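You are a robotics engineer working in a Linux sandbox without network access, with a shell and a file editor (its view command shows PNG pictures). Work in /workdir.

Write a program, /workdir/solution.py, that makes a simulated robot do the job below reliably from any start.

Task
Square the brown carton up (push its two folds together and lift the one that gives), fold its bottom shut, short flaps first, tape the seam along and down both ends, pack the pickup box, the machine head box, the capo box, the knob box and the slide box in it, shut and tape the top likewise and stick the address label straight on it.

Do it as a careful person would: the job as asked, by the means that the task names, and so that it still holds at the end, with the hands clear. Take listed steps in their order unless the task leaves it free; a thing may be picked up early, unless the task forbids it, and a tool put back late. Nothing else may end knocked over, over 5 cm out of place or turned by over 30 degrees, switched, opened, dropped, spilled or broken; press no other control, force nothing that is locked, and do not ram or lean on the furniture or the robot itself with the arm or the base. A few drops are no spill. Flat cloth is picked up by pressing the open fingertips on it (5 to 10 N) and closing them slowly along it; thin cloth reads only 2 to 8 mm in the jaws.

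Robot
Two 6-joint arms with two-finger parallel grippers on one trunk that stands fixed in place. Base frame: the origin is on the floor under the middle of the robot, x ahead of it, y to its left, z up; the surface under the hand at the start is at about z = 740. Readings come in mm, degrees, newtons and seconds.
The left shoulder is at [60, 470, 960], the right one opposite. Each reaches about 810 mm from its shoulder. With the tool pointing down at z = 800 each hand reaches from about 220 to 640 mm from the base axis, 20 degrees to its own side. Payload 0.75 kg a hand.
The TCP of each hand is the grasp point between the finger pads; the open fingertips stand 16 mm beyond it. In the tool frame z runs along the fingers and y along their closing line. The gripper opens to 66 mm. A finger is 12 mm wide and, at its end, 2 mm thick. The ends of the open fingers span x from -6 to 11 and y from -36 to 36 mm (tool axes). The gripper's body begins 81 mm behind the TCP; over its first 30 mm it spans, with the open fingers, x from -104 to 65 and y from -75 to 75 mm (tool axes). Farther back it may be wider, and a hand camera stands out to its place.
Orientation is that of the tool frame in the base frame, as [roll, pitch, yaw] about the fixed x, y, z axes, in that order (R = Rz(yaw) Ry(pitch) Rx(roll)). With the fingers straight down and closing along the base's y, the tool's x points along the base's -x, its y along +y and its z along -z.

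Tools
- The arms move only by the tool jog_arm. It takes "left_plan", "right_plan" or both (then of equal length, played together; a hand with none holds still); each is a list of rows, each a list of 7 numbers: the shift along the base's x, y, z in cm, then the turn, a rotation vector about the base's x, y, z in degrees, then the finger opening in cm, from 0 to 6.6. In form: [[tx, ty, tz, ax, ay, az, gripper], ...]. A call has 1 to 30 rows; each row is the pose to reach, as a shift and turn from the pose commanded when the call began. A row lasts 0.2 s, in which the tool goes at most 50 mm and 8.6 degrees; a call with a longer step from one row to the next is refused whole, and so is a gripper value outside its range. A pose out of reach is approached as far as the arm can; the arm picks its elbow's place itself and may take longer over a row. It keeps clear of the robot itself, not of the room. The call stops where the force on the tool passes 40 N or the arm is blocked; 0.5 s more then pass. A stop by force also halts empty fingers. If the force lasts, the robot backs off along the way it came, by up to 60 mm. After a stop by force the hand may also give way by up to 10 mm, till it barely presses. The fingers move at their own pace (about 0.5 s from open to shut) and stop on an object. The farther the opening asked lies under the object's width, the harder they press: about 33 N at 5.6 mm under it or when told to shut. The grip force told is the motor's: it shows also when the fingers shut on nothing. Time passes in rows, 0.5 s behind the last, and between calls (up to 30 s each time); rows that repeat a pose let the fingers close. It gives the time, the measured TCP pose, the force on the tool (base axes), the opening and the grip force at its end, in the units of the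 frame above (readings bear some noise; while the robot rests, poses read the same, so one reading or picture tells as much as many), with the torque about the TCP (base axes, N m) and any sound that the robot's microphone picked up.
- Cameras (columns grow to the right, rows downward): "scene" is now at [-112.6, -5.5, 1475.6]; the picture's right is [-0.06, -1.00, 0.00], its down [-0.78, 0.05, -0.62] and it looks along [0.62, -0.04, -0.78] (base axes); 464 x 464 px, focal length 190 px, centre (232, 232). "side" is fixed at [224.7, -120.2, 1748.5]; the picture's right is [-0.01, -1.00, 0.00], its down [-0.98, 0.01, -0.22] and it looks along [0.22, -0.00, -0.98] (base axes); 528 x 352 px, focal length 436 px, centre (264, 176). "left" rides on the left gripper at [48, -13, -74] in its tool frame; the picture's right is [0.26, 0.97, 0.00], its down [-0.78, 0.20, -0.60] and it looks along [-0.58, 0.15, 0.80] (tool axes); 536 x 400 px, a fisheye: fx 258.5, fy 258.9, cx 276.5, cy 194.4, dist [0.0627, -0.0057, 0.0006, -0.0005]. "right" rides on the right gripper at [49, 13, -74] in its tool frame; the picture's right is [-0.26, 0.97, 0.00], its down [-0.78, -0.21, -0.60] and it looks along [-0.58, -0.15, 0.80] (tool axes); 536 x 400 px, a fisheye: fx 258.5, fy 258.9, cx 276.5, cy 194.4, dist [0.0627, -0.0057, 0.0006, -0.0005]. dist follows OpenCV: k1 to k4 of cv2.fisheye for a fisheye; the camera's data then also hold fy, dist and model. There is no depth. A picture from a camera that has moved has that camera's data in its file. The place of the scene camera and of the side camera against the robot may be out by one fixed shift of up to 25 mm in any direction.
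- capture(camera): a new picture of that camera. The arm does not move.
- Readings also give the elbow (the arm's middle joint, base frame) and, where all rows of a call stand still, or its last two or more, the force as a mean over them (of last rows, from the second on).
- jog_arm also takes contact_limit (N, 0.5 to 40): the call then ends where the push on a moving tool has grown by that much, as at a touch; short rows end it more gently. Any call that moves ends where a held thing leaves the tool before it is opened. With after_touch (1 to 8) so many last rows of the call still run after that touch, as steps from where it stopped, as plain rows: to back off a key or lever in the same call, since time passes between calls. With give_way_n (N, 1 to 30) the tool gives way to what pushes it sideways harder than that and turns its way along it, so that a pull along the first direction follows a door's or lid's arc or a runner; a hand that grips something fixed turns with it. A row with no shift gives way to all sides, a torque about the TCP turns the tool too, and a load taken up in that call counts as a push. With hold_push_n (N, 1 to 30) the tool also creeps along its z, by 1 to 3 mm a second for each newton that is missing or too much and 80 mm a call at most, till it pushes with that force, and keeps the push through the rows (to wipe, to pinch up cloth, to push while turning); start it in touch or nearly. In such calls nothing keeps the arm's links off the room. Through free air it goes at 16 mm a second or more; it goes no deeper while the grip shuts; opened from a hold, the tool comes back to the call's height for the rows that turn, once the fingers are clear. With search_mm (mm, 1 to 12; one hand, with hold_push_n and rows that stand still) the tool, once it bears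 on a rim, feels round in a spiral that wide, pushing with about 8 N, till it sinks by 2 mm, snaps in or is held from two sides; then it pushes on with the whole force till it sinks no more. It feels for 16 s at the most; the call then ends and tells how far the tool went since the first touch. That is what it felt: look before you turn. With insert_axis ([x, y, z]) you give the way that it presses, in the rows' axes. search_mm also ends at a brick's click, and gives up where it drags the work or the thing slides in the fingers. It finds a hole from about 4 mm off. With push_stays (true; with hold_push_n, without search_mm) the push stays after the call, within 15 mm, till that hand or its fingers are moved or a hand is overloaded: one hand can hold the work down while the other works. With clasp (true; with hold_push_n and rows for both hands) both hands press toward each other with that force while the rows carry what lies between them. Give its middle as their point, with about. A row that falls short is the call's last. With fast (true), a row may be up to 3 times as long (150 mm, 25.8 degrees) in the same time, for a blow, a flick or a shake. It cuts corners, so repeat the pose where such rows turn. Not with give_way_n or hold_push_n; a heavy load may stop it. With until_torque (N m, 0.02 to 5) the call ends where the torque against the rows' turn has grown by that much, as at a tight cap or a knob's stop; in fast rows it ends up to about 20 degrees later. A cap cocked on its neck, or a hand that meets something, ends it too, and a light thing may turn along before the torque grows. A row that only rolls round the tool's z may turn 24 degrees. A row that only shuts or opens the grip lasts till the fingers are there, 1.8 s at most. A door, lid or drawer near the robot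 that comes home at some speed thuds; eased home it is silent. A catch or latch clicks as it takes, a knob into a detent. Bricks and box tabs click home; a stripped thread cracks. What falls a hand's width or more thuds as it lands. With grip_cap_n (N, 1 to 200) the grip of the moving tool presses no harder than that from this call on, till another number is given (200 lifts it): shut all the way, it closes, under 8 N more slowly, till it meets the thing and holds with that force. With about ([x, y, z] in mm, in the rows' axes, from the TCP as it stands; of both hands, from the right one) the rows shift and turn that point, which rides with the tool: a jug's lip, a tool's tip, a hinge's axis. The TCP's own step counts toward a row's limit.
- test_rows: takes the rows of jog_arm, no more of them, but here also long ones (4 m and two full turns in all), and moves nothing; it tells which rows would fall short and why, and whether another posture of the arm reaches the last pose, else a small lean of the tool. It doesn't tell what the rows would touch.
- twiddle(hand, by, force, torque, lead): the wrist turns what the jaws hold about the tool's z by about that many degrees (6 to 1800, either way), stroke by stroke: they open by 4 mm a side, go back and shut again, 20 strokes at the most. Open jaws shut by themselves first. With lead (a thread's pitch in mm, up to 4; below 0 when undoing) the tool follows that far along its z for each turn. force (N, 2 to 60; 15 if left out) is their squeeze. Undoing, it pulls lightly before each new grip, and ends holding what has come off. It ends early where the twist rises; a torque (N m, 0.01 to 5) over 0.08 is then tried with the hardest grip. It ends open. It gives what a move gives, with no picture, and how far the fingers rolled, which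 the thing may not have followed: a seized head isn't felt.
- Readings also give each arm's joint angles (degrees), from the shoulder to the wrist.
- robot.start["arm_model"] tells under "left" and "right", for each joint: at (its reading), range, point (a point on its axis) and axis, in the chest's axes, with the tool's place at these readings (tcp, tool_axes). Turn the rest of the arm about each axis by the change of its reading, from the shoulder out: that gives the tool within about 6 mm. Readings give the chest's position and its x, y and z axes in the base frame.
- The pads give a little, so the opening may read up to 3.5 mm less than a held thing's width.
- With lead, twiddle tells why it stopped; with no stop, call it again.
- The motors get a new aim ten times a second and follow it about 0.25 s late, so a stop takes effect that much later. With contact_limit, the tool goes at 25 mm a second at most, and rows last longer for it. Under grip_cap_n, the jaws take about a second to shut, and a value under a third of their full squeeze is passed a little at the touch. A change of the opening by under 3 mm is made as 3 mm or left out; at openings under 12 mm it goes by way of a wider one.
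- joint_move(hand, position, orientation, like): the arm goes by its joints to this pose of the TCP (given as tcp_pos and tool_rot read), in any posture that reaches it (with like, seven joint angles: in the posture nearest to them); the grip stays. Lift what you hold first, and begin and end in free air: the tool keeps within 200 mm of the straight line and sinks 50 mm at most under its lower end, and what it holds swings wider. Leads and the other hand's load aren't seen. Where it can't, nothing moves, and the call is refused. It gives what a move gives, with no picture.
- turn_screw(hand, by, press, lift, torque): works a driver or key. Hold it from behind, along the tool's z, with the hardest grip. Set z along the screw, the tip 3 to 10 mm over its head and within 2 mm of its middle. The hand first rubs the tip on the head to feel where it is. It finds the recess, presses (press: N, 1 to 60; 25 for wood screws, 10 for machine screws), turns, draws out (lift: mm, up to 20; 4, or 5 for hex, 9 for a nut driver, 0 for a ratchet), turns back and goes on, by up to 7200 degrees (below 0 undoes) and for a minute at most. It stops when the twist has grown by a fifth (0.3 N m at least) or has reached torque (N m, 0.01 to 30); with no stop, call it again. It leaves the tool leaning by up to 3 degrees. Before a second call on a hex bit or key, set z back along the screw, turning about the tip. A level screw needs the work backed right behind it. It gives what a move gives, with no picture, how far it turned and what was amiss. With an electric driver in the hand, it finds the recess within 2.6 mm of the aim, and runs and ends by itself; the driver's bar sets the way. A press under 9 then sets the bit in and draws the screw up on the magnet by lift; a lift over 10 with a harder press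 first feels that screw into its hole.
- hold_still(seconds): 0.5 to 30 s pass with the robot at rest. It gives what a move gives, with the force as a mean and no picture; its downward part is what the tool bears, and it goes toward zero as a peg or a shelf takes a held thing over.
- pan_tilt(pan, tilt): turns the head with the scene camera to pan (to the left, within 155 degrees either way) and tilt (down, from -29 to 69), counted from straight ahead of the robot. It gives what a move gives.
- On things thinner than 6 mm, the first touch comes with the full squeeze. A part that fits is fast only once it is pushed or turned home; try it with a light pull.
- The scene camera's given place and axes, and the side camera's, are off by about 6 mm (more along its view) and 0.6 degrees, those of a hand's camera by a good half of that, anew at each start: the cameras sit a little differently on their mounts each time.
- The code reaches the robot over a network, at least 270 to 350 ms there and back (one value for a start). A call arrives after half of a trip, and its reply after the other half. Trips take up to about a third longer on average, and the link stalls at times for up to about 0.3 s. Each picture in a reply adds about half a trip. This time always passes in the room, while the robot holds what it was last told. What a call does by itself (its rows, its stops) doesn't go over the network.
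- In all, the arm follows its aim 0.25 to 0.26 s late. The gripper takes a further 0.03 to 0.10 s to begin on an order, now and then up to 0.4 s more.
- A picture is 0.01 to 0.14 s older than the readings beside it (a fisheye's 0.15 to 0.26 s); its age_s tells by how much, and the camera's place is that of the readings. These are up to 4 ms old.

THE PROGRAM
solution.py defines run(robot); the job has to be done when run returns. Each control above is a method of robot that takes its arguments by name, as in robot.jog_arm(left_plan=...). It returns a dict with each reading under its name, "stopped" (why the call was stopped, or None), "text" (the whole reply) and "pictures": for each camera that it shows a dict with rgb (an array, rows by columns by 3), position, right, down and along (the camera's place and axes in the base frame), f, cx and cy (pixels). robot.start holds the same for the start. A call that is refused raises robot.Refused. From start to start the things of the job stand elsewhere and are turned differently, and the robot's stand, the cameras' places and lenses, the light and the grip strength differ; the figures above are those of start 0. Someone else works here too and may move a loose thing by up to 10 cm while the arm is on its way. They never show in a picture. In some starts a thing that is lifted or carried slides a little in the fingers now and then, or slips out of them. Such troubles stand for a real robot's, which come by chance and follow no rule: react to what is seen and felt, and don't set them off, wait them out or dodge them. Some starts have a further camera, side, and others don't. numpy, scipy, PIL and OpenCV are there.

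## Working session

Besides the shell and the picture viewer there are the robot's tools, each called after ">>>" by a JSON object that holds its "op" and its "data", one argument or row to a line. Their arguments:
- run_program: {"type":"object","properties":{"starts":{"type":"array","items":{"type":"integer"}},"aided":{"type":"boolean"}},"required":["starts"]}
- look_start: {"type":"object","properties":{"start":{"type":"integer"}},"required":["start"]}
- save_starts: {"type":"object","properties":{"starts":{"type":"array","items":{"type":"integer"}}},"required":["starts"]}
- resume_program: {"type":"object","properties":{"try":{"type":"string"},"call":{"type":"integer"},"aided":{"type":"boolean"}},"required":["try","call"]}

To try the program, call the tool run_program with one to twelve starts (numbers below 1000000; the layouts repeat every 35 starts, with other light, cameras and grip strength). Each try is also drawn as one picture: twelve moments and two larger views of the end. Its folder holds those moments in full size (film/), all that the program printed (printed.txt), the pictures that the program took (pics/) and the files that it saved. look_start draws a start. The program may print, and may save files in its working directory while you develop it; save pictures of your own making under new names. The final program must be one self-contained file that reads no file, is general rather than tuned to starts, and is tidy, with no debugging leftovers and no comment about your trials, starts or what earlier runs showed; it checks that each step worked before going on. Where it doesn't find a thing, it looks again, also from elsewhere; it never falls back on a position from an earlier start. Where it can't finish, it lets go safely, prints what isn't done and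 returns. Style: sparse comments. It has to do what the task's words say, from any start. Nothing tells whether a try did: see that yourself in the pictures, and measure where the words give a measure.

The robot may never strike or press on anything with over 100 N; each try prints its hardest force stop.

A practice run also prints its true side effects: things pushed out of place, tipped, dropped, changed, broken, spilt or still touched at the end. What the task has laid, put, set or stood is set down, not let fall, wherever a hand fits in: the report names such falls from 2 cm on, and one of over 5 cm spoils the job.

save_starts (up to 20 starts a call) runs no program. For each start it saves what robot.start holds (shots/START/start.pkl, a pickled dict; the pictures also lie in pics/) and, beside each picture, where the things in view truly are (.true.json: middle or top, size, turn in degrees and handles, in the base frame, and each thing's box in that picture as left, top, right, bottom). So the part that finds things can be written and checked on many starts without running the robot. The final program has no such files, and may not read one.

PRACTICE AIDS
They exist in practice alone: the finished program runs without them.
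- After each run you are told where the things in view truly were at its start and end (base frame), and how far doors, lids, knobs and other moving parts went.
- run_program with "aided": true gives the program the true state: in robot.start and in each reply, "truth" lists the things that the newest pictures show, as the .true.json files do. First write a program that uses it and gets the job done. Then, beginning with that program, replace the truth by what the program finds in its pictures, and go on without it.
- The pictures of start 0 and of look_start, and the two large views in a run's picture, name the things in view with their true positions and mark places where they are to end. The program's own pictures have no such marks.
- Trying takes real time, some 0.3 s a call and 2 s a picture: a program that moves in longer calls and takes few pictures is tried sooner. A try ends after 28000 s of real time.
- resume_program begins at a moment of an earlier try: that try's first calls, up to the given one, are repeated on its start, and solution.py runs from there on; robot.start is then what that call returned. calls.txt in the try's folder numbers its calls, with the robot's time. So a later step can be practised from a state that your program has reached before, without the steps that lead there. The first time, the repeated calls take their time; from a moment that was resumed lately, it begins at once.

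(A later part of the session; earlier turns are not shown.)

>>> {"op": "resume_program", "data": {
  "try": "065_start20",
  "call": 291,
  "aided": true
}}

```text
start 20: the program crashed; ended at 743 s after 50 calls; force stops 0; side effects: none; picture: runs/066_start20/film.png
truly, at the start (base frame, mm): brown carton middle [449.0, -114.0, 742.0], turned -72.0 degrees; pickup box middle [465.0, 287.0, 759.0], turned 102.0 degrees; brown carton inside top [407.0, -128.0, 823.0], turned -72.0 degrees; machine head box middle [428.0, 164.0, 756.0], turned 68.0 degrees; capo box middle [327.0, 122.0, 753.0], turned 124.0 degrees; knob box middle [588.0, 58.0, 754.0], turned -26.0 degrees; slide box middle [621.0, -58.0, 756.0], turned -55.0 degrees; address label middle [580.0, 274.0, 815.0], turned -99.0 degrees; brown carton left bottom flap middle [353.0, -104.0, 748.0], turned to 0.0 degrees (shut 90.0, open 0.0); brown carton front bottom flap middle [362.0, -143.0, 742.0], turned to 0.0 degrees (shut 90.0, open 0.0); brown carton left wall middle [436.0, -76.0, 748.0], turned to 2.0 degrees (shut 90.0, open 0.0); brown carton back bottom flap middle [413.0, -295.0, 751.0], turned to 0.0 degrees (shut 90.0, open 0.0); brown carton back wall middle [499.0, -266.0, 751.0], turned to 178.0 degrees (shut 90.0, open 0.0); brown carton left top flap middle [519.0, -49.0, 748.0], turned to 0.0 degrees (shut 90.0, open 0.0); brown carton front top flap middle [536.0, -86.0, 742.0], turned to 0.0 degrees (shut 90.0, open 0.0); brown carton back top flap middle [586.0, -237.0, 751.0], turned to 0.0 degrees (shut 90.0, open 0.0)
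truly, at the end (base frame, mm): brown carton middle [373.0, -58.0, 792.0], turned -15.0 degrees; pickup box middle [465.0, 287.0, 759.0], turned 102.0 degrees; brown carton inside top [352.0, -137.0, 748.0], turned -15.0 degrees; machine head box middle [375.0, 254.0, 756.0], turned 88.0 degrees; capo box middle [327.0, 122.0, 753.0], turned 124.0 degrees; knob box middle [315.0, 319.0, 754.0], turned 31.0 degrees; slide box middle [436.0, 196.0, 756.0], turned 30.0 degrees; address label middle [580.0, 274.0, 815.0], turned -99.0 degrees; brown carton front top flap middle [373.0, -57.0, 884.0], turned to -1.4 degrees (shut 90.0, open 0.0); brown carton left top flap middle [237.0, -107.0, 880.0], turned to -1.3 degrees (shut 90.0, open 0.0); brown carton back top flap middle [338.0, -219.0, 884.0], turned to -1.4 degrees (shut 90.0, open 0.0); brown carton left wall middle [238.0, -107.0, 792.0], turned to 87.6 degrees (shut 90.0, open 0.0); brown carton right top flap middle [482.0, -170.0, 879.0], turned to -13.0 degrees (shut 90.0, open 0.0); label feeder middle [606.0, 270.0, 777.0], turned -99.0 degrees; brown carton back wall middle [338.0, -218.0, 792.0], turned to 92.4 degrees (shut 90.0, open 0.0); brown carton front bottom flap middle [363.0, -97.0, 742.0], turned to 90.1 degrees (shut 90.0, open 0.0)
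truly, parts that move: brown carton left bottom flap turns from 90 (shut) to 0 (open) degrees: 0 at the start, 0 to 90 on the way, 89.8 at the end; brown carton front bottom flap turns from 90 (shut) to 0 (open) degrees: 0 at the start, 0 to 90.3 on the way, 90.1 at the end; brown carton left wall turns from 90 (shut) to 0 (open) degrees: 2 at the start, 2 to 87.6 on the way, 87.6 at the end; brown carton back bottom flap turns from 90 (shut) to 0 (open) degrees: 0 at the start, 0 to 90.3 on the way, 90.1 at the end; brown carton back wall turns from 90 (shut) to 0 (open) degrees: 178 at the start, 92.4 to 178 on the way, 92.4 at the end; brown carton left top flap turns from 90 (shut) to 0 (open) degrees: 0 at the start, -11.3 to 0.2 on the way, -1.3 at the end; brown carton front top flap turns from 90 (shut) to 0 (open) degrees: 0 at the start, -5.7 to 0.8 on the way, -1.4 at the end; brown carton back top flap turns from 90 (shut) to 0 (open) degrees: 0 at the start, -14.3 to 1.6 on the way, -1.4 at the end
trying again: the left arm can't work at [262. -34. 838.]
trying again: the left arm can't work at [262. -34. 838.]
trying again: the left arm can't work at [262. -34. 838.]
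Traceback (most recent call last):
  File "solution.py", line 1584, in run
    log('=====',k,steps[k][0],'t',job.rig.reply['clock'],'call',robot.n); steps[k][1]()
                                                                          ~~~~~~~~~~~^^
  File "solution.py", line 1318, in spread
    self.retry(step, 4, "the flaps don't stay open")
    ~~~~~~~~~~^^^^^^^^^^^^^^^^^^^^^^^^^^^^^^^^^^^^^^
  File "solution.py", line 977, in retry
    raise Trouble(failure)
<run_path>.Trouble: the flaps don't stay open
```

```bash
cd /workdir/dev; cat core.py
```

```text
import re
import time

import cv2
import numpy as np
from scipy import ndimage
from scipy.optimize import least_squares, minimize
from scipy.spatial.transform import Rotation


class Trouble(Exception):
    """A step failed in a way that the program can't mend."""


class Mishap(Trouble):
    """A move ended early; the step may be tried again."""


# ---------------------------------------------------------------- geometry

def V(*a):
    return np.array(a, float)


EX, EY, EZ = np.eye(3)
TABLE = 740.0


def unit(v):
    v = np.asarray(v, float)
    return v / np.linalg.norm(v)


def sind(a):
    return np.sin(np.radians(a))


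def cosd(a):
    return np.cos(np.radians(a))


def wrap(a, period=360.0):
    return (a + period / 2) % period - period / 2


def heading(v):
    return np.degrees(np.arctan2(v[1], v[0]))


def Rx(a):
    c, s = cosd(a), sind(a)
    return np.array([[1, 0, 0], [0, c, -s], [0, s, c]])


def Ry(a):
    c, s = cosd(a), sind(a)
    return np.array([[c, 0, s], [0, 1, 0], [-s, 0, c]])


def Rz(a):
    c, s = cosd(a), sind(a)
    return np.array([[c, -s, 0], [s, c, 0], [0, 0, 1]])


def turn(v):
    return cv2.Rodrigues(np.radians(np.asarray(v, float)))[0]


def turn_of(R):
    return Rotation.from_matrix(R).as_rotvec(degrees=True)


def axes(z, x=None, y=None):
    z = unit(z)
    x = unit(np.cross(y, z)) if x is None else unit(x - z * np.dot(x, z))
    return np.stack([x, np.cross(z, x), z], 1)


class Pose:
    def __init__(self, p=(0, 0, 0), R=np.eye(3)):
        self.p, self.R = np.array(p, float), np.array(R, float)

    def __matmul__(self, other):
        if isinstance(other, Pose):
            return Pose(self.p + self.R @ other.p, self.R @ other.R)
        return np.asarray(other, float) @ self.R.T + self.p

    def __add__(self, shift):
        return Pose(self.p + shift, self.R)

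    def __sub__(self, shift):
        return Pose(self.p - shift, self.R)

    @property
    def yaw(self):
        return heading(self.R[:, 0])

    def inv(self):
        return Pose(-self.R.T @ self.p, self.R.T)

    def toward(self, other, t):
        return Pose(self.p + (other.p - self.p) * t, turn(turn_of(other.R @ self.R.T) * t) @ self.R)

    def gap(self, other):
        return np.linalg.norm(other.p - self.p), np.linalg.norm(turn_of(other.R @ self.R.T))

    def turned(self, by, about):
        R = turn(by)
        return Pose(about + R @ (self.p - about), R @ self.R)


def place(x, y, z, yaw):
    return Pose((x, y, z), Rz(yaw))


def pointing(head, lean, roll=0.0):
    """Tool axes: fingers leaning from straight down toward a heading, rolled about themselves."""
    return Rz(head) @ Ry(180 - lean) @ Rz(roll)


def tip(point, R):
    """The tool pose that has the middle of the fingertips at a point."""
    return Pose(point - R[:, 2] * 16, R)


def finger(point, R, side, opening=66.0):
    """The tool pose that has one fingertip, the one toward a side, at a point."""
    return tip(point - R[:, 1] * np.sign(R[:, 1] @ side) * (opening / 2 + 1), R)


def resting(point, R, opening):
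    """The tool pose that has the fingertips' lowest edge level with a point and their foremost edge over it."""
    corners = np.array([[x, y * (opening / 2 + 2), 16] for x in (-6, 6) for y in (-1, 1)]) @ R.T
    ahead, low = unit(R[:, 2] * V(1, 1, 0)), corners[:, 2].min()
    return Pose(point - EZ * low - ahead * (corners[corners[:, 2] < low + 12] @ ahead).max(), R)


# ---------------------------------------------------------------- arms

UPPER, FORE, HAND, CRANK = 305.85, 300.0, 199.8, 11.23
Q_LOW, Q_HIGH = V(-173, -102, 26, -172, -102, -171), V(173, 71, 175, 172, 123, 171)
SAG = V(0, 0.567, 0.245, 2.19, 1.02, 3.0)
STICTION = V(0.19, 0.45, 0.32, 0.15, 0.26, 0.3)
HAND_BALLS = np.array([[0, 0, -160, 42], [0, 0, -120, 42], [0, 50, -96, 34], [0, -50, -96, 34], [-83, 0, -125, 34],
                       [-45, 0, -110, 26], [52, 0, -76, 22], [0, 0, -55, 34], [0, 0, -22, 18], [2, 0, 6, 10]], float)


def clearance(a, b):
    return (np.linalg.norm(a[:, None, :3] - b[None, :, :3], axis=2) - a[:, None, 3] - b[None, :, 3]).min()


def dense(poses, step=25.0, swing=6.0):
    out = poses[:1]
    for a, b in zip(poses, poses[1:]):
        count = max(1, int(np.ceil(max(np.divide(a.gap(b), (step, swing))))))
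        out += [a.toward(b, (i + 1) / count) for i in range(count)]
    return out


def gauge(blocks):
    """For blocks given as (pose, size): a function that tells how far each of some balls is from the nearest."""
    p, R, half = (np.array(a) for a in zip(*((pose.p, pose.R, np.divide(size, 2)) for pose, size in blocks)))

    def gaps(balls):
        d = np.abs((balls[None, :, :3] - p[:, None]) @ R) - half[:, None]
        return (np.linalg.norm(np.maximum(d, 0), axis=2) + np.minimum(d.max(2), 0)).min(0) - balls[:, 3]
    return gaps


class Room(dict):
    """What the arms must keep off, as named blocks."""

    def __init__(self):
        super().__init__(table=(Pose((500, 0, TABLE - 100)), (1400, 3000, 200)),
                         stand=(Pose((-130, 0, 730)), (600, 1400, 200)), mast=(Pose((-130, 0, 1200)), (120, 120, 800)))

    def gauge(self, ignore=()):
        return gauge([block for name, block in self.items() if not name.startswith(ignore)])


class Arm:
    def __init__(self, name, start):
        self.name = name
        self.side = 1.0 if name == "left" else -1.0
        self.shoulder = V(60, 470 * self.side, 960)
        self.offset, self.shift = np.zeros(6), np.zeros(3)
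        self.way, self.trim = np.zeros(6), np.zeros(6)
        self.load, self.cargo, self.astray = 0.0, np.zeros((0, 4)), False
        self.read(start)
        self.grip = 0.0 if start[name + '_grip_force'] > 5 else min(self.width, 66.0)
        self.q = self.q_now
        self.sent = self.fk(self.q + self.lead(self.q, self.way))

    def read(self, reply):
        self.q_now = np.array(reply[self.name + "_joint angles"], float)[[0, 1, 3, 4, 5, 6]]
        self.raw = Pose(reply[self.name + "_tcp_pos"],
                        Rotation.from_euler("xyz", reply[self.name + "_tool_rot"], degrees=True).as_matrix())
        self.force = np.array(reply[self.name + "_contact_force"], float)
        self.moment = np.array(reply[self.name + "_moment"], float)
        self.width = reply[self.name + "_gripper_width"]

    @property
    def now(self):
        return self.true(self.q_now) @ self.fk(self.q_now).inv() @ self.raw

    @property
    def aim(self):
        return self.true(self.q)

    def true(self, q):
        return self.fk(q + self.offset) + self.shift

    def chain(self, q):
        s = -self.side
        A = Rz(s * q[0])
        elbow = self.shoulder + A @ Ry(q[1] + CRANK) @ EZ * UPPER
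        B = A @ Ry(q[1] + q[2] - 90)
        wrist = elbow + B[:, 0] * FORE
        C = B @ Rx(s * q[3])
        D = C @ Ry(q[4]) @ Rx(s * q[5])
        spin = np.array([s * EZ, A[:, 1], A[:, 1], s * B[:, 0], C[:, 1], s * D[:, 0]])
        return Pose(wrist + D[:, 0] * HAND, D @ Ry(90)), elbow, wrist, spin

    def fk(self, q):
        return self.chain(q)[0]

    def balls(self, q):
        """The arm as balls: rows of x, y, z, radius."""
        tool, elbow, wrist, _ = self.chain(q + self.offset)
        t, hand = np.arange(1, 7)[:, None] / 6, np.vstack([HAND_BALLS, self.cargo])
        points = np.vstack([self.shoulder + (elbow - self.shoulder) * t, elbow + (wrist - elbow) * t,
                            tool @ hand[:, :3]])
        return np.column_stack([points + self.shift, np.r_[[48] * 6, [40] * 6, hand[:, 3]]])

    def elbow_room(self, balls):
        """How far the hand keeps off the arm's own foot and upper arm."""
        out = np.linalg.norm(balls[10:, :2] - self.shoulder[:2], axis=1) + np.maximum(balls[10:, 2] - 1020, 0) / 2
        return min((out - balls[10:, 3]).min() - 108, clearance(balls[12:], balls[:4]) + 20)

    def postures(self, pose):
        raw = pose - self.shift
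        s = -self.side
        d = raw.p - raw.R[:, 2] * HAND - self.shoulder
        r, D = np.hypot(d[0], d[1]), np.linalg.norm(d)
        if D > UPPER + FORE - 1 or r < 60:
            return []
        a = np.degrees(np.arctan2(r, d[2]) - np.arccos((UPPER ** 2 + D * D - FORE ** 2) / (2 * UPPER * D)))
        f = np.degrees(np.arctan2(UPPER * cosd(a) - d[2], r - UPPER * sind(a)))
        M = (Rz(heading(d)) @ Ry(f)).T @ raw.R @ Ry(-90)
        found = []
        for k in (1, -1):
            q = V(s * heading(d), a - CRANK, f + 90 - a + CRANK,
                  s * np.degrees(np.arctan2(k * M[1, 0], -k * M[2, 0])),
                  k * np.degrees(np.arccos(np.clip(M[0, 0], -1, 1))),
                  s * np.degrees(np.arctan2(k * M[0, 1], k * M[0, 2]))) - self.offset
            if np.all(q >= Q_LOW) and np.all(q <= Q_HIGH):
                found.append(q)
        return found

    def ik(self, pose, near):
        return min(self.postures(pose), key=lambda q: np.abs(q - near).max(), default=None)

    def lead(self, q, way):
        """What to add to the joint angles so that the soft, sticky joints come to rest at q."""
        tool, elbow, wrist, spin = self.chain(q)
        pivots = np.array([self.shoulder, self.shoulder, elbow, wrist, wrist, wrist])
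        lever = lambda p: np.cross(spin, p - pivots)[:, 2] / 1000
        moment = (1 + self.load) * lever(tool.p) + 3.65 * lever(wrist) - 0.038 * np.cross(spin, tool.R[:, 0])[:, 2]
        moment[1] += 1.56 * lever(elbow)[1]
        sag = -moment * SAG
        return self.trim - sag + way * (STICTION + 0.56 * np.abs(sag))

    def follow(self, poses, start=None):
        """Joint angles along poses, or None where the arm can't follow them in one posture."""
        q, path = self.q if start is None else start, []
        for pose in poses:
            nxt = self.ik(pose, q)
            if nxt is None or np.abs(nxt - q).max() > 45:
                return None
            path.append(nxt)
            q = nxt
        return path


class Rig:
    def __init__(self, robot):
        self.robot = robot
        self.left, self.right = Arm("left", robot.start), Arm("right", robot.start)
        self.arms = (self.left, self.right)
        self.reply = robot.start
        self.room, self.sounds = Room(), []
        self.dice = np.random.default_rng(0)

    def other(self, arm):
        return self.right if arm is self.left else self.left

    def take(self, reply):
        self.reply = reply
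        self.sounds += [line for line in reply["text"].split("\n") if "heard" in line]
        for arm in self.arms:
            arm.read(reply)
        return reply

    def resync(self, arm):
        """After a stop, what the motors are told is known only roughly."""
        arm.q, arm.astray = arm.q_now, True
        arm.sent = arm.fk(arm.q + arm.lead(arm.q, arm.way))

    def by_joints(self, arm, q):
        """A short move in joint space, which also makes the command known again after a stop."""
        arm.trim, way = np.zeros(6), np.clip(arm.way + (q - arm.q) / 0.15, -1, 1)
        pose = arm.fk(q + arm.lead(q, way))
        try:
            self.take(self.robot.joint_move(
                hand=arm.name, position=pose.p.tolist(), like=np.insert(q, 2, 0).tolist(),
                orientation=Rotation.from_matrix(pose.R).as_euler("xyz", degrees=True).tolist()))
        except self.robot.Refused as e:
            log('JOINT MOVE refused', e)
            return False
        arm.q, arm.way, arm.sent, arm.astray = q, way, pose, False
        return True

    def play(self, tracks, carrying=False, **options):
        """Run joint tracks {arm: [(q, grip)]} of one length. Tells why they stopped, if they did."""
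        last, steps = {arm: (arm.q, arm.way, arm.sent, arm.grip) for arm in tracks}, []
        for goals in zip(*tracks.values()):
            step = {}
            for arm, (q, grip) in zip(tracks, goals):
                way = np.clip(last[arm][1] + (q - last[arm][0]) / 0.15, -1, 1)
                step[arm] = (q, way, arm.fk(q + arm.lead(q, way)), grip)
            parts = int(max(max(np.divide(last[arm][2].gap(step[arm][2]), (48, 8.3))) for arm in tracks)) + 1
            steps += [{arm: (q, way, last[arm][2].toward(pose, (i + 1) / parts), grip)
                       for arm, (q, way, pose, grip) in step.items()} for i in range(parts)]
            last = step
        for first in range(0, len(steps), 30):
            batch = steps[first:first + 30]
            plans = {arm.name + "_plan": [[*((pose.p - arm.sent.p) / 10).tolist(),
                                           *turn_of(pose.R @ arm.sent.R.T).tolist(), float(grip) / 10]
                                          for _, _, pose, grip in (step[arm] for step in batch)] for arm in tracks}
            reply = self.take(self.robot.jog_arm(**plans, **options))
            stop = reply["stopped"]
            for arm in tracks:
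                arm.q, arm.way, arm.sent, arm.grip = batch[-1][arm]
                if arm.name + " hand out of reach" in reply["text"]:
                    stop = stop or "out of reach"
            if stop:
                for arm in self.arms if "measured one" in stop and "force" in stop else tracks:
                    self.resync(arm)
                log('STOP', stop, [l for l in reply['text'].split('\n') if 'reach' in l])
                row = re.search(r"row (\d+).*left the tool", stop)
                if row and not carrying:
                    rest = steps[first + int(row.group(1)):] or steps[-1:]
                    return self.play({arm: [(step[arm][0], step[arm][3]) for step in rest] for arm in tracks}, **options)
                return stop
        return None

    def move(self, ways, step=25.0, swing=6.0, **options):
        """Straight moves through way points: {arm: [pose or (pose, grip)]}, the lists of one length."""
        ways = {arm: way if isinstance(way, list) else [way] for arm, way in ways.items()}
        at = {arm: (arm.aim, arm.grip) for arm in ways}
        poses, grips = {arm: [] for arm in ways}, {arm: [] for arm in ways}
        for k in range(len(next(iter(ways.values())))):
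            goal = {arm: way[k] if isinstance(way[k], tuple) else (way[k], at[arm][1]) for arm, way in ways.items()}
            count = max(1, *(int(np.ceil(max(np.divide(at[arm][0].gap(goal[arm][0]), (step, swing))) - 1e-6))
                             for arm in ways))
            for arm in ways:
                poses[arm] += [at[arm][0].toward(goal[arm][0], (i + 1) / count) for i in range(count)]
                grips[arm] += [goal[arm][1]] * count
            at = goal
        tracks = {}
        for arm in ways:
            path = arm.follow(poses[arm])
            if path is None:
                raise Mishap(f"the {arm.name} arm can't reach {np.round(poses[arm][-1].p)}")
            tracks[arm] = list(zip(path, grips[arm]))
        stop = self.play(tracks, **options)
        if stop:
            raise Mishap(stop)

    def rate(self, arm, poses, ignore=(), beside=None):
        """The best way for an arm along poses: (cost, joint path). The cost is infinite where there is none."""
        poses, gap, best = dense(poses), self.room.gauge(ignore), (np.inf, None)
        for first in arm.postures(poses[0]):
            path = arm.follow(poses, first)
            if path is None:
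                continue
            Q = np.array(path)
            shapes = [arm.balls(q) for q in path[::2] + path[-1:]]
            balls = np.vstack(shapes)
            free = min(gap(balls).min(), np.inf if beside is None else clearance(balls, beside) + 10,
                       *map(arm.elbow_room, shapes))
            slack = min((Q - Q_LOW).min(), (Q_HIGH - Q).min())
            jerk = np.abs(np.diff(Q, axis=0)).max(initial=0)
            if free > -4 and slack > 4 and jerk < 25:
                cost = (max(0, 20 - free) + max(0, 15 - slack) + max(0, jerk - 10) + max(0, 20 - np.abs(Q[:, 4]).min()) / 2
                        + np.abs(first - arm.q).max() / 60)
                best = min(best, (cost, path), key=lambda b: b[0])
        return best

    def route(self, arm, goal, ignore=()):
        """Joint way points to a posture, clear of the room and the other arm."""
        gap, beside = self.room.gauge(ignore), self.other(arm).balls(self.other(arm).q)

        def free(q):
            balls = arm.balls(q)
            return min(gap(balls).min(), clearance(balls, beside), arm.elbow_room(balls))

        def legs(a, b):
            # The rolls can't be steered while the wrist is nearly straight.
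            if a[4] * b[4] > 0 and (abs(a[3] - b[3]) < 6 or min(abs(a[4]), abs(b[4])) > 18):
                return [[b]]
            bent = lambda q, like: np.r_[q[:4], np.copysign(max(q[4] * np.sign(like[4]), 22), like[4]), q[5]]
            return [[bent(a, like), bent(b, like), b] for like in (a, b)]

        ends = [(q, free(q)) for q in (arm.q, goal)]

        def passable(a, b):
            for t in np.linspace(0, 1, int(np.abs((b - a) * V(1, 1, 1, 0.5, 0.5, 0.3)).max() / 2.5) + 2)[1:]:
                q = a + (b - a) * t
                need = min(20, *(room - 3 + np.abs(q - end).max() / 2 for end, room in ends))
                if np.any(q < Q_LOW) or np.any(q > Q_HIGH) or free(q) < need:
                    return False
            return True

        def through(stops):
            way = [arm.q]
            for stop in stops:
                leg = next((leg for leg in legs(way[-1], stop) if all(map(passable, way[-1:] + leg, leg))), None)
                if leg is None:
                    return None
                way += leg
            return way[1:]

        raised = lambda q, by: q - V(0, by, 0, 0, 0, 0)
        tries = [[goal]] + [[raised(arm.q, a), raised(goal, b), goal]
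                            for a, b in ((12, 12), (0, 25), (25, 0), (25, 25), (40, 40))]
        for k in range(300):
            if k >= len(tries):
                jolt = lambda: self.dice.normal(0, 1, 6) * V(20, 15, 20, 25, 30, 30)
                tries.append([raised(arm.q, 25) + jolt(), raised(goal, 25) + jolt(), goal])
            way = through(tries[k])
            if way:
                return way
        raise Trouble(f"the {arm.name} arm finds no free way")

    def travel(self, arm, goal, grip=None, ignore=(), **options):
        grip = arm.grip if grip is None else grip
        for _ in range(3):
            track, at, stop, arm.trim = [], arm.q, None, np.zeros(6)
            for q in self.route(arm, goal, ignore):
                if q[4] * at[4] < 0:
                    stop, track = track and self.play({arm: track}, **options), []
                    if stop:
                        break
                    if self.by_joints(arm, q):
                        at = q
                probe = [arm.fk(at + (q - at) * t) for t in np.linspace(0, 1, 13)]
                steps = np.array([a.gap(b) for a, b in zip(probe, probe[1:])]).max(0) * 12
                count = int(np.ceil(max(steps[0] / 32, steps[1] / 6.5, np.abs(q - at).max() / 9) - 1e-3))
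                track += [(at + (q - at) * (i + 1) / count, grip) for i in range(count)]
                at = q
            if not stop and (track or grip != arm.grip):
                stop = self.play({arm: track or [(goal, grip)]}, **options)
            if np.abs(arm.q_now - goal).max() < 12 and not stop:
                if arm.astray:
                    self.by_joints(arm, goal)
                return
            log('TRAVEL MISS', arm.name, stop, arm.q_now, goal)
            if np.abs(arm.q_now - arm.q).max() > 12:
                self.resync(arm)
        raise Mishap(f"the {arm.name} arm doesn't get where it is sent")

    def choose(self, arm, plans, ignore=(), beside=None):
        """The best of some plans, each a list of legs of poses: (cost, plan, first posture)."""
        best = (np.inf, None, None)
        for k, plan in enumerate(plans):
            cost, path = self.rate(arm, sum(plan, []), ignore, beside)
            if cost + 0.1 * k < best[0]:
                best = (cost + 0.1 * k, plan, path[0])
            if best[0] < 2.5 + 0.1 * k:
                break
        return best

    def begin(self, arm, plans, grip=None, ignore=(), beside=None, **options):
        """Go to the start of the best of some plans, and give that plan."""
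        other = self.other(arm)
        cost, plan, first = self.choose(arm, plans, ignore, other.balls(other.q) if beside is None else beside)
        log('begin', arm.name, round(cost, 1), plan and [i for i, p in enumerate(plans) if p is plan], len(plans), first)
        if plan is None:
            raise Mishap(f"the {arm.name} arm can't work at {np.round(plans[0][-1][-1].p)}")
        self.travel(arm, first, grip, **options)
        return plan

    def settle(self, *arms, within=1.5, tries=3):
        """Take out what is left between the aim and the reading. For free air only."""
        for _ in range(tries):
            off = [arm for arm in arms if arm.now.gap(arm.aim)[0] > within or arm.now.gap(arm.aim)[1] > 1.0]
            if not off:
                return
            for arm in off:
                miss = arm.q - arm.q_now
                miss[np.abs(miss) < 0.07] = 0
                arm.trim = np.clip(arm.trim + 0.8 * miss, -4, 4)
                arm.way = np.where(miss == 0, arm.way, np.sign(miss))
            self.play({arm: [(arm.q, arm.grip)] for arm in off})

    def fingers(self, arm, grip, **options):
        arm.grip = grip
        self.take(self.robot.jog_arm(**{arm.name + "_plan": [[0, 0, 0, 0, 0, 0, grip / 10]]}, **options))
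        return arm.width


# ---------------------------------------------------------------- cameras

class Camera:
    def __init__(self, picture):
        self.rgb = picture.get("rgb")
        u, _, vt = np.linalg.svd(np.stack([picture["right"], picture["down"], picture["along"]], 1))
        self.pose = Pose(picture["position"], u @ vt)
        self.f, self.c = V(picture["f"], picture.get("fy", picture["f"])), V(picture["cx"], picture["cy"]) - 0.5
        self.k = np.array(picture["dist"], float) if picture.get("model") == "fisheye" else None

    def bulge(self, t):
        t2 = t * t
        return 1 + t2 * (self.k[0] + t2 * (self.k[1] + t2 * (self.k[2] + t2 * self.k[3])))

    def project(self, points):
        X = (np.asarray(points, float) - self.pose.p) @ self.pose.R
        if self.k is None:
            return X[..., :2] / np.maximum(X[..., 2:], 1e-3) * self.f + self.c
        r = np.maximum(np.hypot(X[..., 0], X[..., 1]), 1e-9)
        t = np.arctan2(r, X[..., 2])
        return X[..., :2] * (t * self.bulge(np.minimum(t, 1.6)) / r)[..., None] * self.f + self.c

    def rays(self, pixels):
        m = (np.asarray(pixels, float) - self.c) / self.f
        if self.k is None:
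            X = np.concatenate([m, np.ones_like(m[..., :1])], -1)
        else:
            t = d = np.maximum(np.linalg.norm(m, axis=-1), 1e-9)
            for _ in range(8):
                t = d / self.bulge(t)
            X = np.concatenate([m * (np.sin(t) / d)[..., None], np.cos(t)[..., None]], -1)
        X = X @ self.pose.R.T
        return X / np.linalg.norm(X, axis=-1, keepdims=True)

    def on_level(self, pixels, z):
        d = self.rays(pixels)
        return self.pose.p + d * ((z - self.pose.p[2]) / d[..., 2])[..., None]
```

```bash
cd /workdir/dev; cat things.py plans.py
```

```text
# ---------------------------------------------------------------- the things

LONG, WIDE, HIGH, FLAP, CARD = 122.0, 82.0, 101.0, 82.0, 3.3
BOXES = {"pickup box": V(88, 52, 38), "machine head box": V(96, 52, 32), "capo box": V(78, 42, 26),
         "knob box": V(56, 40, 28), "slide box": V(72, 32, 32)}
LABEL, FEEDER = V(114, 76, 0), V(118, 120, 75)
ROLLER = V(141, -50, 0)
INWARD = (EX, -EX, EY, -EY)


class Carton:
    """Lying, its frame is on the table under the lowest wall and its open end is toward -y.
    Standing, its frame is in the middle of the upper rim. The flaps are those of the open end."""

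    def __init__(self, frame, standing=False, skew=90.0, flaps=(0, 0, 0, 0), floored=False):
        self.frame, self.standing, self.skew, self.floored = frame, standing, skew, floored
        self.flaps = np.array(flaps, float)

    @property
    def rim(self):
        if self.standing:
            return self.frame
        return self.frame @ Pose((WIDE * cosd(self.skew), -HIGH / 2, CARD / 2 + WIDE * sind(self.skew)), Rx(90))

    def faces(self):
        """Walls and flaps as rectangles, in the base frame."""
        across = WIDE * V(cosd(self.skew), sind(self.skew), 0)
        corner = lambda i, j: EX * LONG * i + across * j
        hinges = [(corner(-1, 1), corner(-1, -1)), (corner(1, -1), corner(1, 1)),
                  (corner(-1, -1), corner(1, -1)), (corner(1, 1), corner(-1, 1))]
        faces = []
        for k, (a, b) in enumerate(hinges):
            inward, drop = np.cross(EZ, unit(b - a)), EZ * (4 if k < 2 else 0)
            faces.append([a - drop, b - drop, b + drop - EZ * HIGH, a + drop - EZ * HIGH])
            for base, up, angle in ((-drop, EZ, self.flaps[k]), (drop - EZ * HIGH, -EZ, 90 * self.floored)):
                out = FLAP * (up * cosd(angle) + inward * sind(angle))
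                faces.append([a + base, b + base, b + base + out, a + base + out])
        return self.rim @ np.array(faces)

    def block(self):
        points = self.frame.inv() @ self.faces().reshape(-1, 3)
        low, high = points.min(0), points.max(0)
        return self.frame @ Pose((low + high) / 2), high - low + 4


def on_flap(k, angle, radius, along=0.0, off=5.0):
    """A point over the outer face of a flap, in the rim's frame."""
    inward = INWARD[k]
    hinge = -inward * LONG - EZ * 4 + EY * along if k < 2 else -inward * WIDE + EX * along
    return hinge + radius * (EZ * cosd(angle) + inward * sind(angle)) + off * (EZ * sind(angle) - inward * cosd(angle))


def gun_at(x, z, tilt):
    """The tape gun with its roller at a place over the seam, in the rim's frame."""
    R = np.stack([-EZ, EX, -EY], 1) @ Rz(-tilt)
    return Pose(V(x, 0, z) - R @ ROLLER, R)


# ---------------------------------------------------------------- plans: ways to do a move, each a list of legs

def inside(frame, plans):
    return [[[frame @ pose for pose in leg] for leg in plan] for plan in plans]


def stop_plans(flat):
    """Shut fingers stand on the table against the carton's left fold."""
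    def plan(head, roll):
        at = lambda s, z, lean: resting(V(s - LONG, 0, z), pointing(head, lean, roll), 0)
        return [[at(-16, 70, 32), at(-16, 14, 32)], [at(-16, -5, 32), at(10, -5, 32)], [at(6, -5, 41)], [at(-25, 15, 38)]]
    return inside(flat, [plan(head, roll) for head in (0, -12, 12, -24, 24) for roll in (90, -90)])


def prise_plans(flat, squeeze):
    """Open fingers push the right fold in and lift it."""
    def plan(lean):
        at = lambda x, z: resting(V(x, 0, z), pointing(180, lean), 66)
        end = LONG + 2 * WIDE
        arc = lambda skew, more: at(LONG + 2 * WIDE * cosd(skew) - more, 2 * WIDE * sind(skew) - 6)
        return [[at(end + 16, 70), at(end + 16, 14)], [at(end + 16, -4), at(end - 18, -3)],
                [at(end - squeeze + 8, 12), at(end - squeeze, 26), arc(18, squeeze), arc(30, squeeze - 12), arc(42, 20)],
                [arc(skew, 14) for skew in (56, 70, 85)], [arc(60, 0), arc(40, -10), arc(30, -40)]]
    return inside(flat, [plan(lean) for lean in (49, 45, 53)])


def cradle_plans(tube, skew):
    """Open fingers take the upper right edge, bring it upright and bear down on it."""
    def plan(head, roll):
        def at(angle, deep, down=0.0):
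            R = pointing(180 + head, min(55, 90 - angle / 2), roll)
            return tip(V(LONG + 163 * cosd(angle), 0, CARD + 163 * sind(angle) - down) + R[:, 2] * deep, R)
        arc = [at(angle, 24, max(0, angle - 50) * 0.2) for angle in np.linspace(min(skew + 8, 88), 90, 5)]
        firm = arc[-1] + V(6, 0, -9)
        return [[at(skew, -30) + EZ * 50, at(skew, -25)], [at(skew, 15), *arc, firm],
                [firm + V(6, 0, 12), firm + V(18, 0, 24), firm + V(60, 0, 55)]]
    return inside(tube, [plan(head, roll) for head in (0, 8, -8) for roll in (90, -90)])


def crease_plans(tube):
    """Shut fingers fold the left short flap in, which then keeps the tube square."""
    def plan(head, lean, roll):
        R = pointing(head, lean, roll)
        at = lambda a: tip(V(-LONG + 55 * sind(a) - 7 * cosd(a), 4 - HIGH / 2 - 55 * cosd(a) - 7 * sind(a), 80), R)
        return [[at(-25) + V(-35, 0, 70), at(-25) - EX * 15], [at(a) for a in (-15, 10, 35, 60, 80, 100, 118)],
                [at(80), at(40), at(5), at(-25) + V(-35, 0, 70)]]
    return inside(tube, [plan(head, lean, roll) for head in (55, 42, 65, 30) for lean in (68, 60)
                         for roll in (0, 90, -90, 180)])


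def upend_plans(carton, goal):
    """Pinch the upper long flap of the lying carton and stand the carton on its other end."""
    middle = Pose((0, 0, -HIGH / 2))
    start, end = carton.rim @ middle, goal @ middle
    height = TABLE + (128 if carton.floored else 175)
    level = lambda pose, z: Pose(V(*pose.p[:2], z), pose.R)
    carry = [start + EZ * 25] + [level(start.toward(end, t), height) for t in (0.25, 0.5, 0.75)] + [end + EZ * 24, end + EZ * 10]

    def plan(slant, side, pitch):
        hold = Pose((WIDE * cosd(carton.skew), WIDE * sind(carton.skew), HIGH / 2 + 50),
                    axes(V(-sind(slant), 0, -cosd(slant)), y=EY * side))
        grip = start @ hold.turned(-EX * pitch, hold.p)
        return [[grip @ Pose((0, 0, -62 / cosd(slant / 1.3)))], [grip], [pose @ hold for pose in carry], [end @ hold],
                [end @ hold + EZ * 75]]
    return [plan(slant, side, pitch) for pitch in (0, 10) for slant in (0, 18, -18, 32, -32, 44) for side in (1, -1)]


def short_flap_plans(rim):
    """The upper of two open fingers folds the left short flap."""
    def plan(lean, roll):
        at = lambda a: finger(on_flap(0, a, 66 * cosd(lean) - 1, 20, 3), pointing(0, lean, roll), EZ)
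        return [[at(-20) + EZ * 70, at(-20)], [at(a) for a in (0, 20, 40, 60, 75, 90)], [at(60), at(20) + V(-30, 0, 25)]]
    return inside(rim, [plan(lean, roll) for lean in (42, 38, 34) for roll in (90, -90)])


def wedge_plans(rim):
    """Open fingers fold the right short flap, then hold both down from the gap between them."""
    def plan(head, y):
        R = pointing(head, 0)
        at = lambda a: tip(on_flap(1, a, 66, y, 3) - EX * 34, R)
        return [[at(-24) + EZ * 45, at(-24)], [at(a) for a in (0, 20, 40, 60, 75, 90)],
                [tip(V(x, y, z), R) for x, z in ((12, -11), (-14, -13), (-3, -27))], [tip(V(10, y + 10, 95), R)]]
    return inside(rim, [plan(head, 44) for head in (90, -90)])


def near_flap_plans(rim, angle):
    """One of two open fingers folds the near long flap and bears down on it."""
    def plan(head, lean):
        at = lambda a, r, roll: finger(on_flap(2, a, r, -80), Rx(roll) @ pointing(head, lean), EY)
        fold = [at(*key) for key in ((0, 64, 0), (20, 64, 5), (40, 64, 10), (60, 62, 15), (75, 60, 20), (90, 60, 24))]
        return [[at(angle - 28, 64, 0) + V(-45, 0, 25), at(angle - 28, 64, 0)], fold + [fold[-1] - EZ * 19],
                [fold[-1] + V(0, -15, 75)]]
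    return inside(rim, [plan(head, lean) for head in (0, -10, 10, -20) for lean in (45, 38, 52)])


def far_flap_plans(rim, angle):
    """Shut fingers draw the far long flap down."""
    def plan(head, lean):
        R = pointing(head, lean, head - 90)
        at = lambda a: tip(on_flap(3, a, 62, -60, 6), R)
        return [[tip(V(-30, 110 - angle, 100), R), at(angle - 30)], [at(a) for a in (0, 20, 40, 60, 75, 90)] + [at(90) - EZ * 10],
                [at(70), at(35) + EZ * 20, tip(V(20, 70, 110), R)]]
    return inside(rim, [plan(head, lean) for head, lean in ((130, 25), (125, 30), (120, 35), (145, 25), (160, 30))])


def span_plans(rim):
    """Open fingers press both long flaps down across the seam."""
    def plan(head, lean, roll):
        at = lambda z: tip(V(-30, 0, z), pointing(head, lean, roll))
        return [[at(100), at(72)], [at(30), at(-25)], [at(45)]]
    return inside(rim, [plan(head, lean, roll) for roll in (0, 180) for lean in (45, 38, 52) for head in (0, -10, 10)])


def steady_plans(rim):
    """Shut fingers bear on the carton's top beside the gun's way."""
    def plan(x, head, lean, roll):
        at = lambda z: tip(V(x, 60, z), pointing(head, lean, roll))
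        return [[at(45)], [at(-18)], [at(60)]]
    return inside(rim, [plan(x, head, lean, roll) for x in (-60, -30) for head in (-50, -35, -65)
                        for lean in (55, 45) for roll in (90, -90, 0)])


TAPE_WAY = [[(165, 45, 15), (165, -52, 15), (140, -52, 15)], [(96, -52, 15), (96, -34, 15)],
            [(96, -5, 15), (116, 4, 15), (124, 14, 15), (121, 22, 15), (111, 21, 15), (106, 3, 15), (32, 3, 12)],
            [(-40, 3, -12), (-100, 3, -38), (-122, 3, -50), (-138, 4, -52), (-138, -4, -52), (-118, -12, -52), (-112, -30, -52),
             (-110, -55, -52)], [(-150, -55, -52), (-180, 0, -30), (-190, 85, 0)]]


def tape_plans(rim, hold):
    return inside(rim, [[[gun_at(*key) @ hold for key in leg] for leg in TAPE_WAY]])


def clasp_plans(arm, start, end, quarter):
    """One hand's part in moving the carton between two hands that press on its end walls."""
    def frame(t, z):
        yaw = start.yaw + wrap(end.yaw - start.yaw) * t
        return Pose(V(*(start.p + (end.p - start.p) * t)[:2], z), Rz(yaw) @ Rx(-quarter * t))
    high = TABLE + 166
    heights = [start.p[2] + 18, high - 8, high, high, high, high - 25, end.p[2] + 15] if quarter else [start.p[2] + 8] * 7
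    carry = list(map(frame, (0, 0.1, 0.3, 0.5, 0.7, 0.9, 1), heights))

    def plan(slant, bias, roll):
        up = Rx(bias + quarter / 2) @ EZ
        R = axes(EX * arm.side * cosd(slant) - up * sind(slant), x=-up) @ Rz(roll)
        hand = lambda off: tip(-EX * arm.side * (LONG + 2 + off + 3 * sind(slant)), R)
        first, last = frame(0, start.p[2]), frame(1, end.p[2])
        return [[first @ hand(30) + EZ * 40, first @ hand(18)], [first @ hand(-14)], [pose @ hand(-14) for pose in carry],
                [last @ hand(-14)], [last @ hand(25), last @ hand(50) + EZ * 30]]
    return [plan(slant, bias, roll) for bias in (0, 15, -15, 28, -28) for slant in ((46, 52) if quarter else (40, 32, 25))
            for roll in (90, -90)]


def spread_plans(arm, rim):
    """Each hand bends one long flap outward from within."""
    k, along, heads = (2, -65, (-15, 0, -30)) if arm.side > 0 else (3, -35, (150, 165, 135))

    def plan(head, lean, roll):
        R = pointing(head, lean, roll)
        at = lambda a: tip(on_flap(k, a, 64, along, -7), R)
        return [[at(25) + EZ * 50, at(25)], [at(a) for a in (5, -15, -35, -52, -66)], [at(-30), at(5) + EZ * 50]]
    return inside(rim, [plan(head, lean, roll) for lean in (45, 35, 55) for head in heads for roll in (90, -90, 0)])


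def drag_plans(arm, start, end, x):
    """Fingertips press on the flat carton and take it along."""
    way = [start.toward(end, t) for t in (0.25, 0.5, 0.75, 1)]
    spot = V(x, 0, 9)
    lag = 7 * unit(end @ spot - start @ spot + EZ * 1e-6)

    def plan(head, lean, roll):
        R = pointing(heading((start @ spot + end @ spot) / 2 - arm.shoulder) + head, lean, roll)
        at = lambda frame, z: tip(frame @ spot + EZ * z, R)
        return [[at(start, 75), at(start, 15)], [at(start, -9)], [at(frame, -9) + lag for frame in way],
                [at(end, -6), at(end, 75)]]
    return [plan(head, lean, roll) for lean in (8, 16, 24) for head in (0, 30, -30) for roll in (0, 180)]


def box_holds(size, packing=False):
    """Ways to take a box across its width, the plainest first, as the tool in the box's frame."""
    most = min(16, size[0] / 2 - 18)
    if packing:
        keys = [(lean, 180, -most) for lean in (0, 10, 18)]
    else:
        keys = [(lean, roll, 8 * sind(lean)) for lean in (0, 14, 28, 40) for roll in (0, 180)]
        keys += [(40, 0, -most / 2), (45, 0, -most / 2), (45, 180, -most / 2), (50, 0, -most / 2)]
    return [place(0, 0, 0, end) @ tip(V(x, 0, size[2] / 2 - 17), pointing(0, lean, roll))
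            for lean, roll, x in keys for end in (0, 180)]


def rake_plans(arm, box, size, hook):
    """Shut fingers draw a far box nearer: by the far edge of one end, which also turns it, or else by its top."""
    out = unit((box.p - arm.shoulder) * V(1, 1, 0))
    x, y, _ = box.R.T @ out

    def plan(end, head, lean):
        R = pointing(heading(out) + head, lean)
        point = box @ V(end * (size[0] / 2 - 11), np.sign(y) * (size[1] / 2 if hook else 4), size[2] / 2)
        at = lambda ahead, z: tip(point + out * ahead + EZ * z, R)
        first, depth = (24, -8) if hook else (4, -5)
        return [[at(first, 75), at(first, 20)], [at(first, depth)], [at(first - 68, depth)], [at(first - 62, 70)]]
    ends = [end for end in (-np.sign(x), np.sign(x)) if end * x < 0.3]
    return [plan(end, head, lean) for end in ends for lean in (42, 47, 51, 35) for head in (0, 12, -12)
            if abs(y) > 0.5 or not hook]


def finger_balls(tool, opening):
    points = [(0, side * (opening / 2 + out), z) for side in (1, -1) for out, z in ((2, 10), (7, -8))]
    return np.column_stack([tool @ np.array(points), [5, 9] * 2])


def gun_plans(gun):
    def plan(lean):
        tool = gun @ Pose((-52, -18.4, 0), pointing(0, lean, 180))
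        return [[tool + EZ * 100, tool + EZ * 50], [tool + EZ * 2], [tool + EZ * 80, tool + EZ * 150]]
    return [plan(lean) for lean in (48, 44, 53, 40)]


def label_holds():
    return [tip(V(17 - LABEL[0] / 2, 0, 0), pointing(0, 63, roll) @ Ry(skew))
            for skew in (0, 15, -15, 30, -30) for roll in (90, -90)]


def peel_plan(label, hold):
    at = lambda back, z: label @ (hold + V(-back, 0, z))
    return [[at(70, 50), at(40, 3)], [at(0, 3)], [at(10, 6), at(60, 20), at(105, 40), at(115, 130)]]


def lay_plan(spot, hold):
    """The drooping label meets the carton with its free end first."""
    at = lambda ahead, z: spot @ (hold + V(ahead, 0, z))
    return [[at(27, 110), at(27, 80)], [at(27, 64), at(18, 50), at(8, 32), at(2, 16), at(0, 6)], [at(-18, 11), at(-50, 16), at(-90, 70)]]


def dab_plans(spot, xs):
    """Shut fingertips press the label down, a strip at a time; a wipe would drag the carton along."""
    def plan(head, lean, roll):
        at = lambda x, z: tip(V(x, 0, z), pointing(head, lean, roll))
        return [[at(xs[0] + 25, 70), at(xs[0], 25)], [at(x, z) for x in xs for z in (12, -8, 12)][:-1], [at(xs[-1], 70)]]
    return inside(spot, [plan(head, lean, roll) for head in (150, 180, 120) for lean in (30, 20, 40) for roll in (0, 90, -90)])
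```

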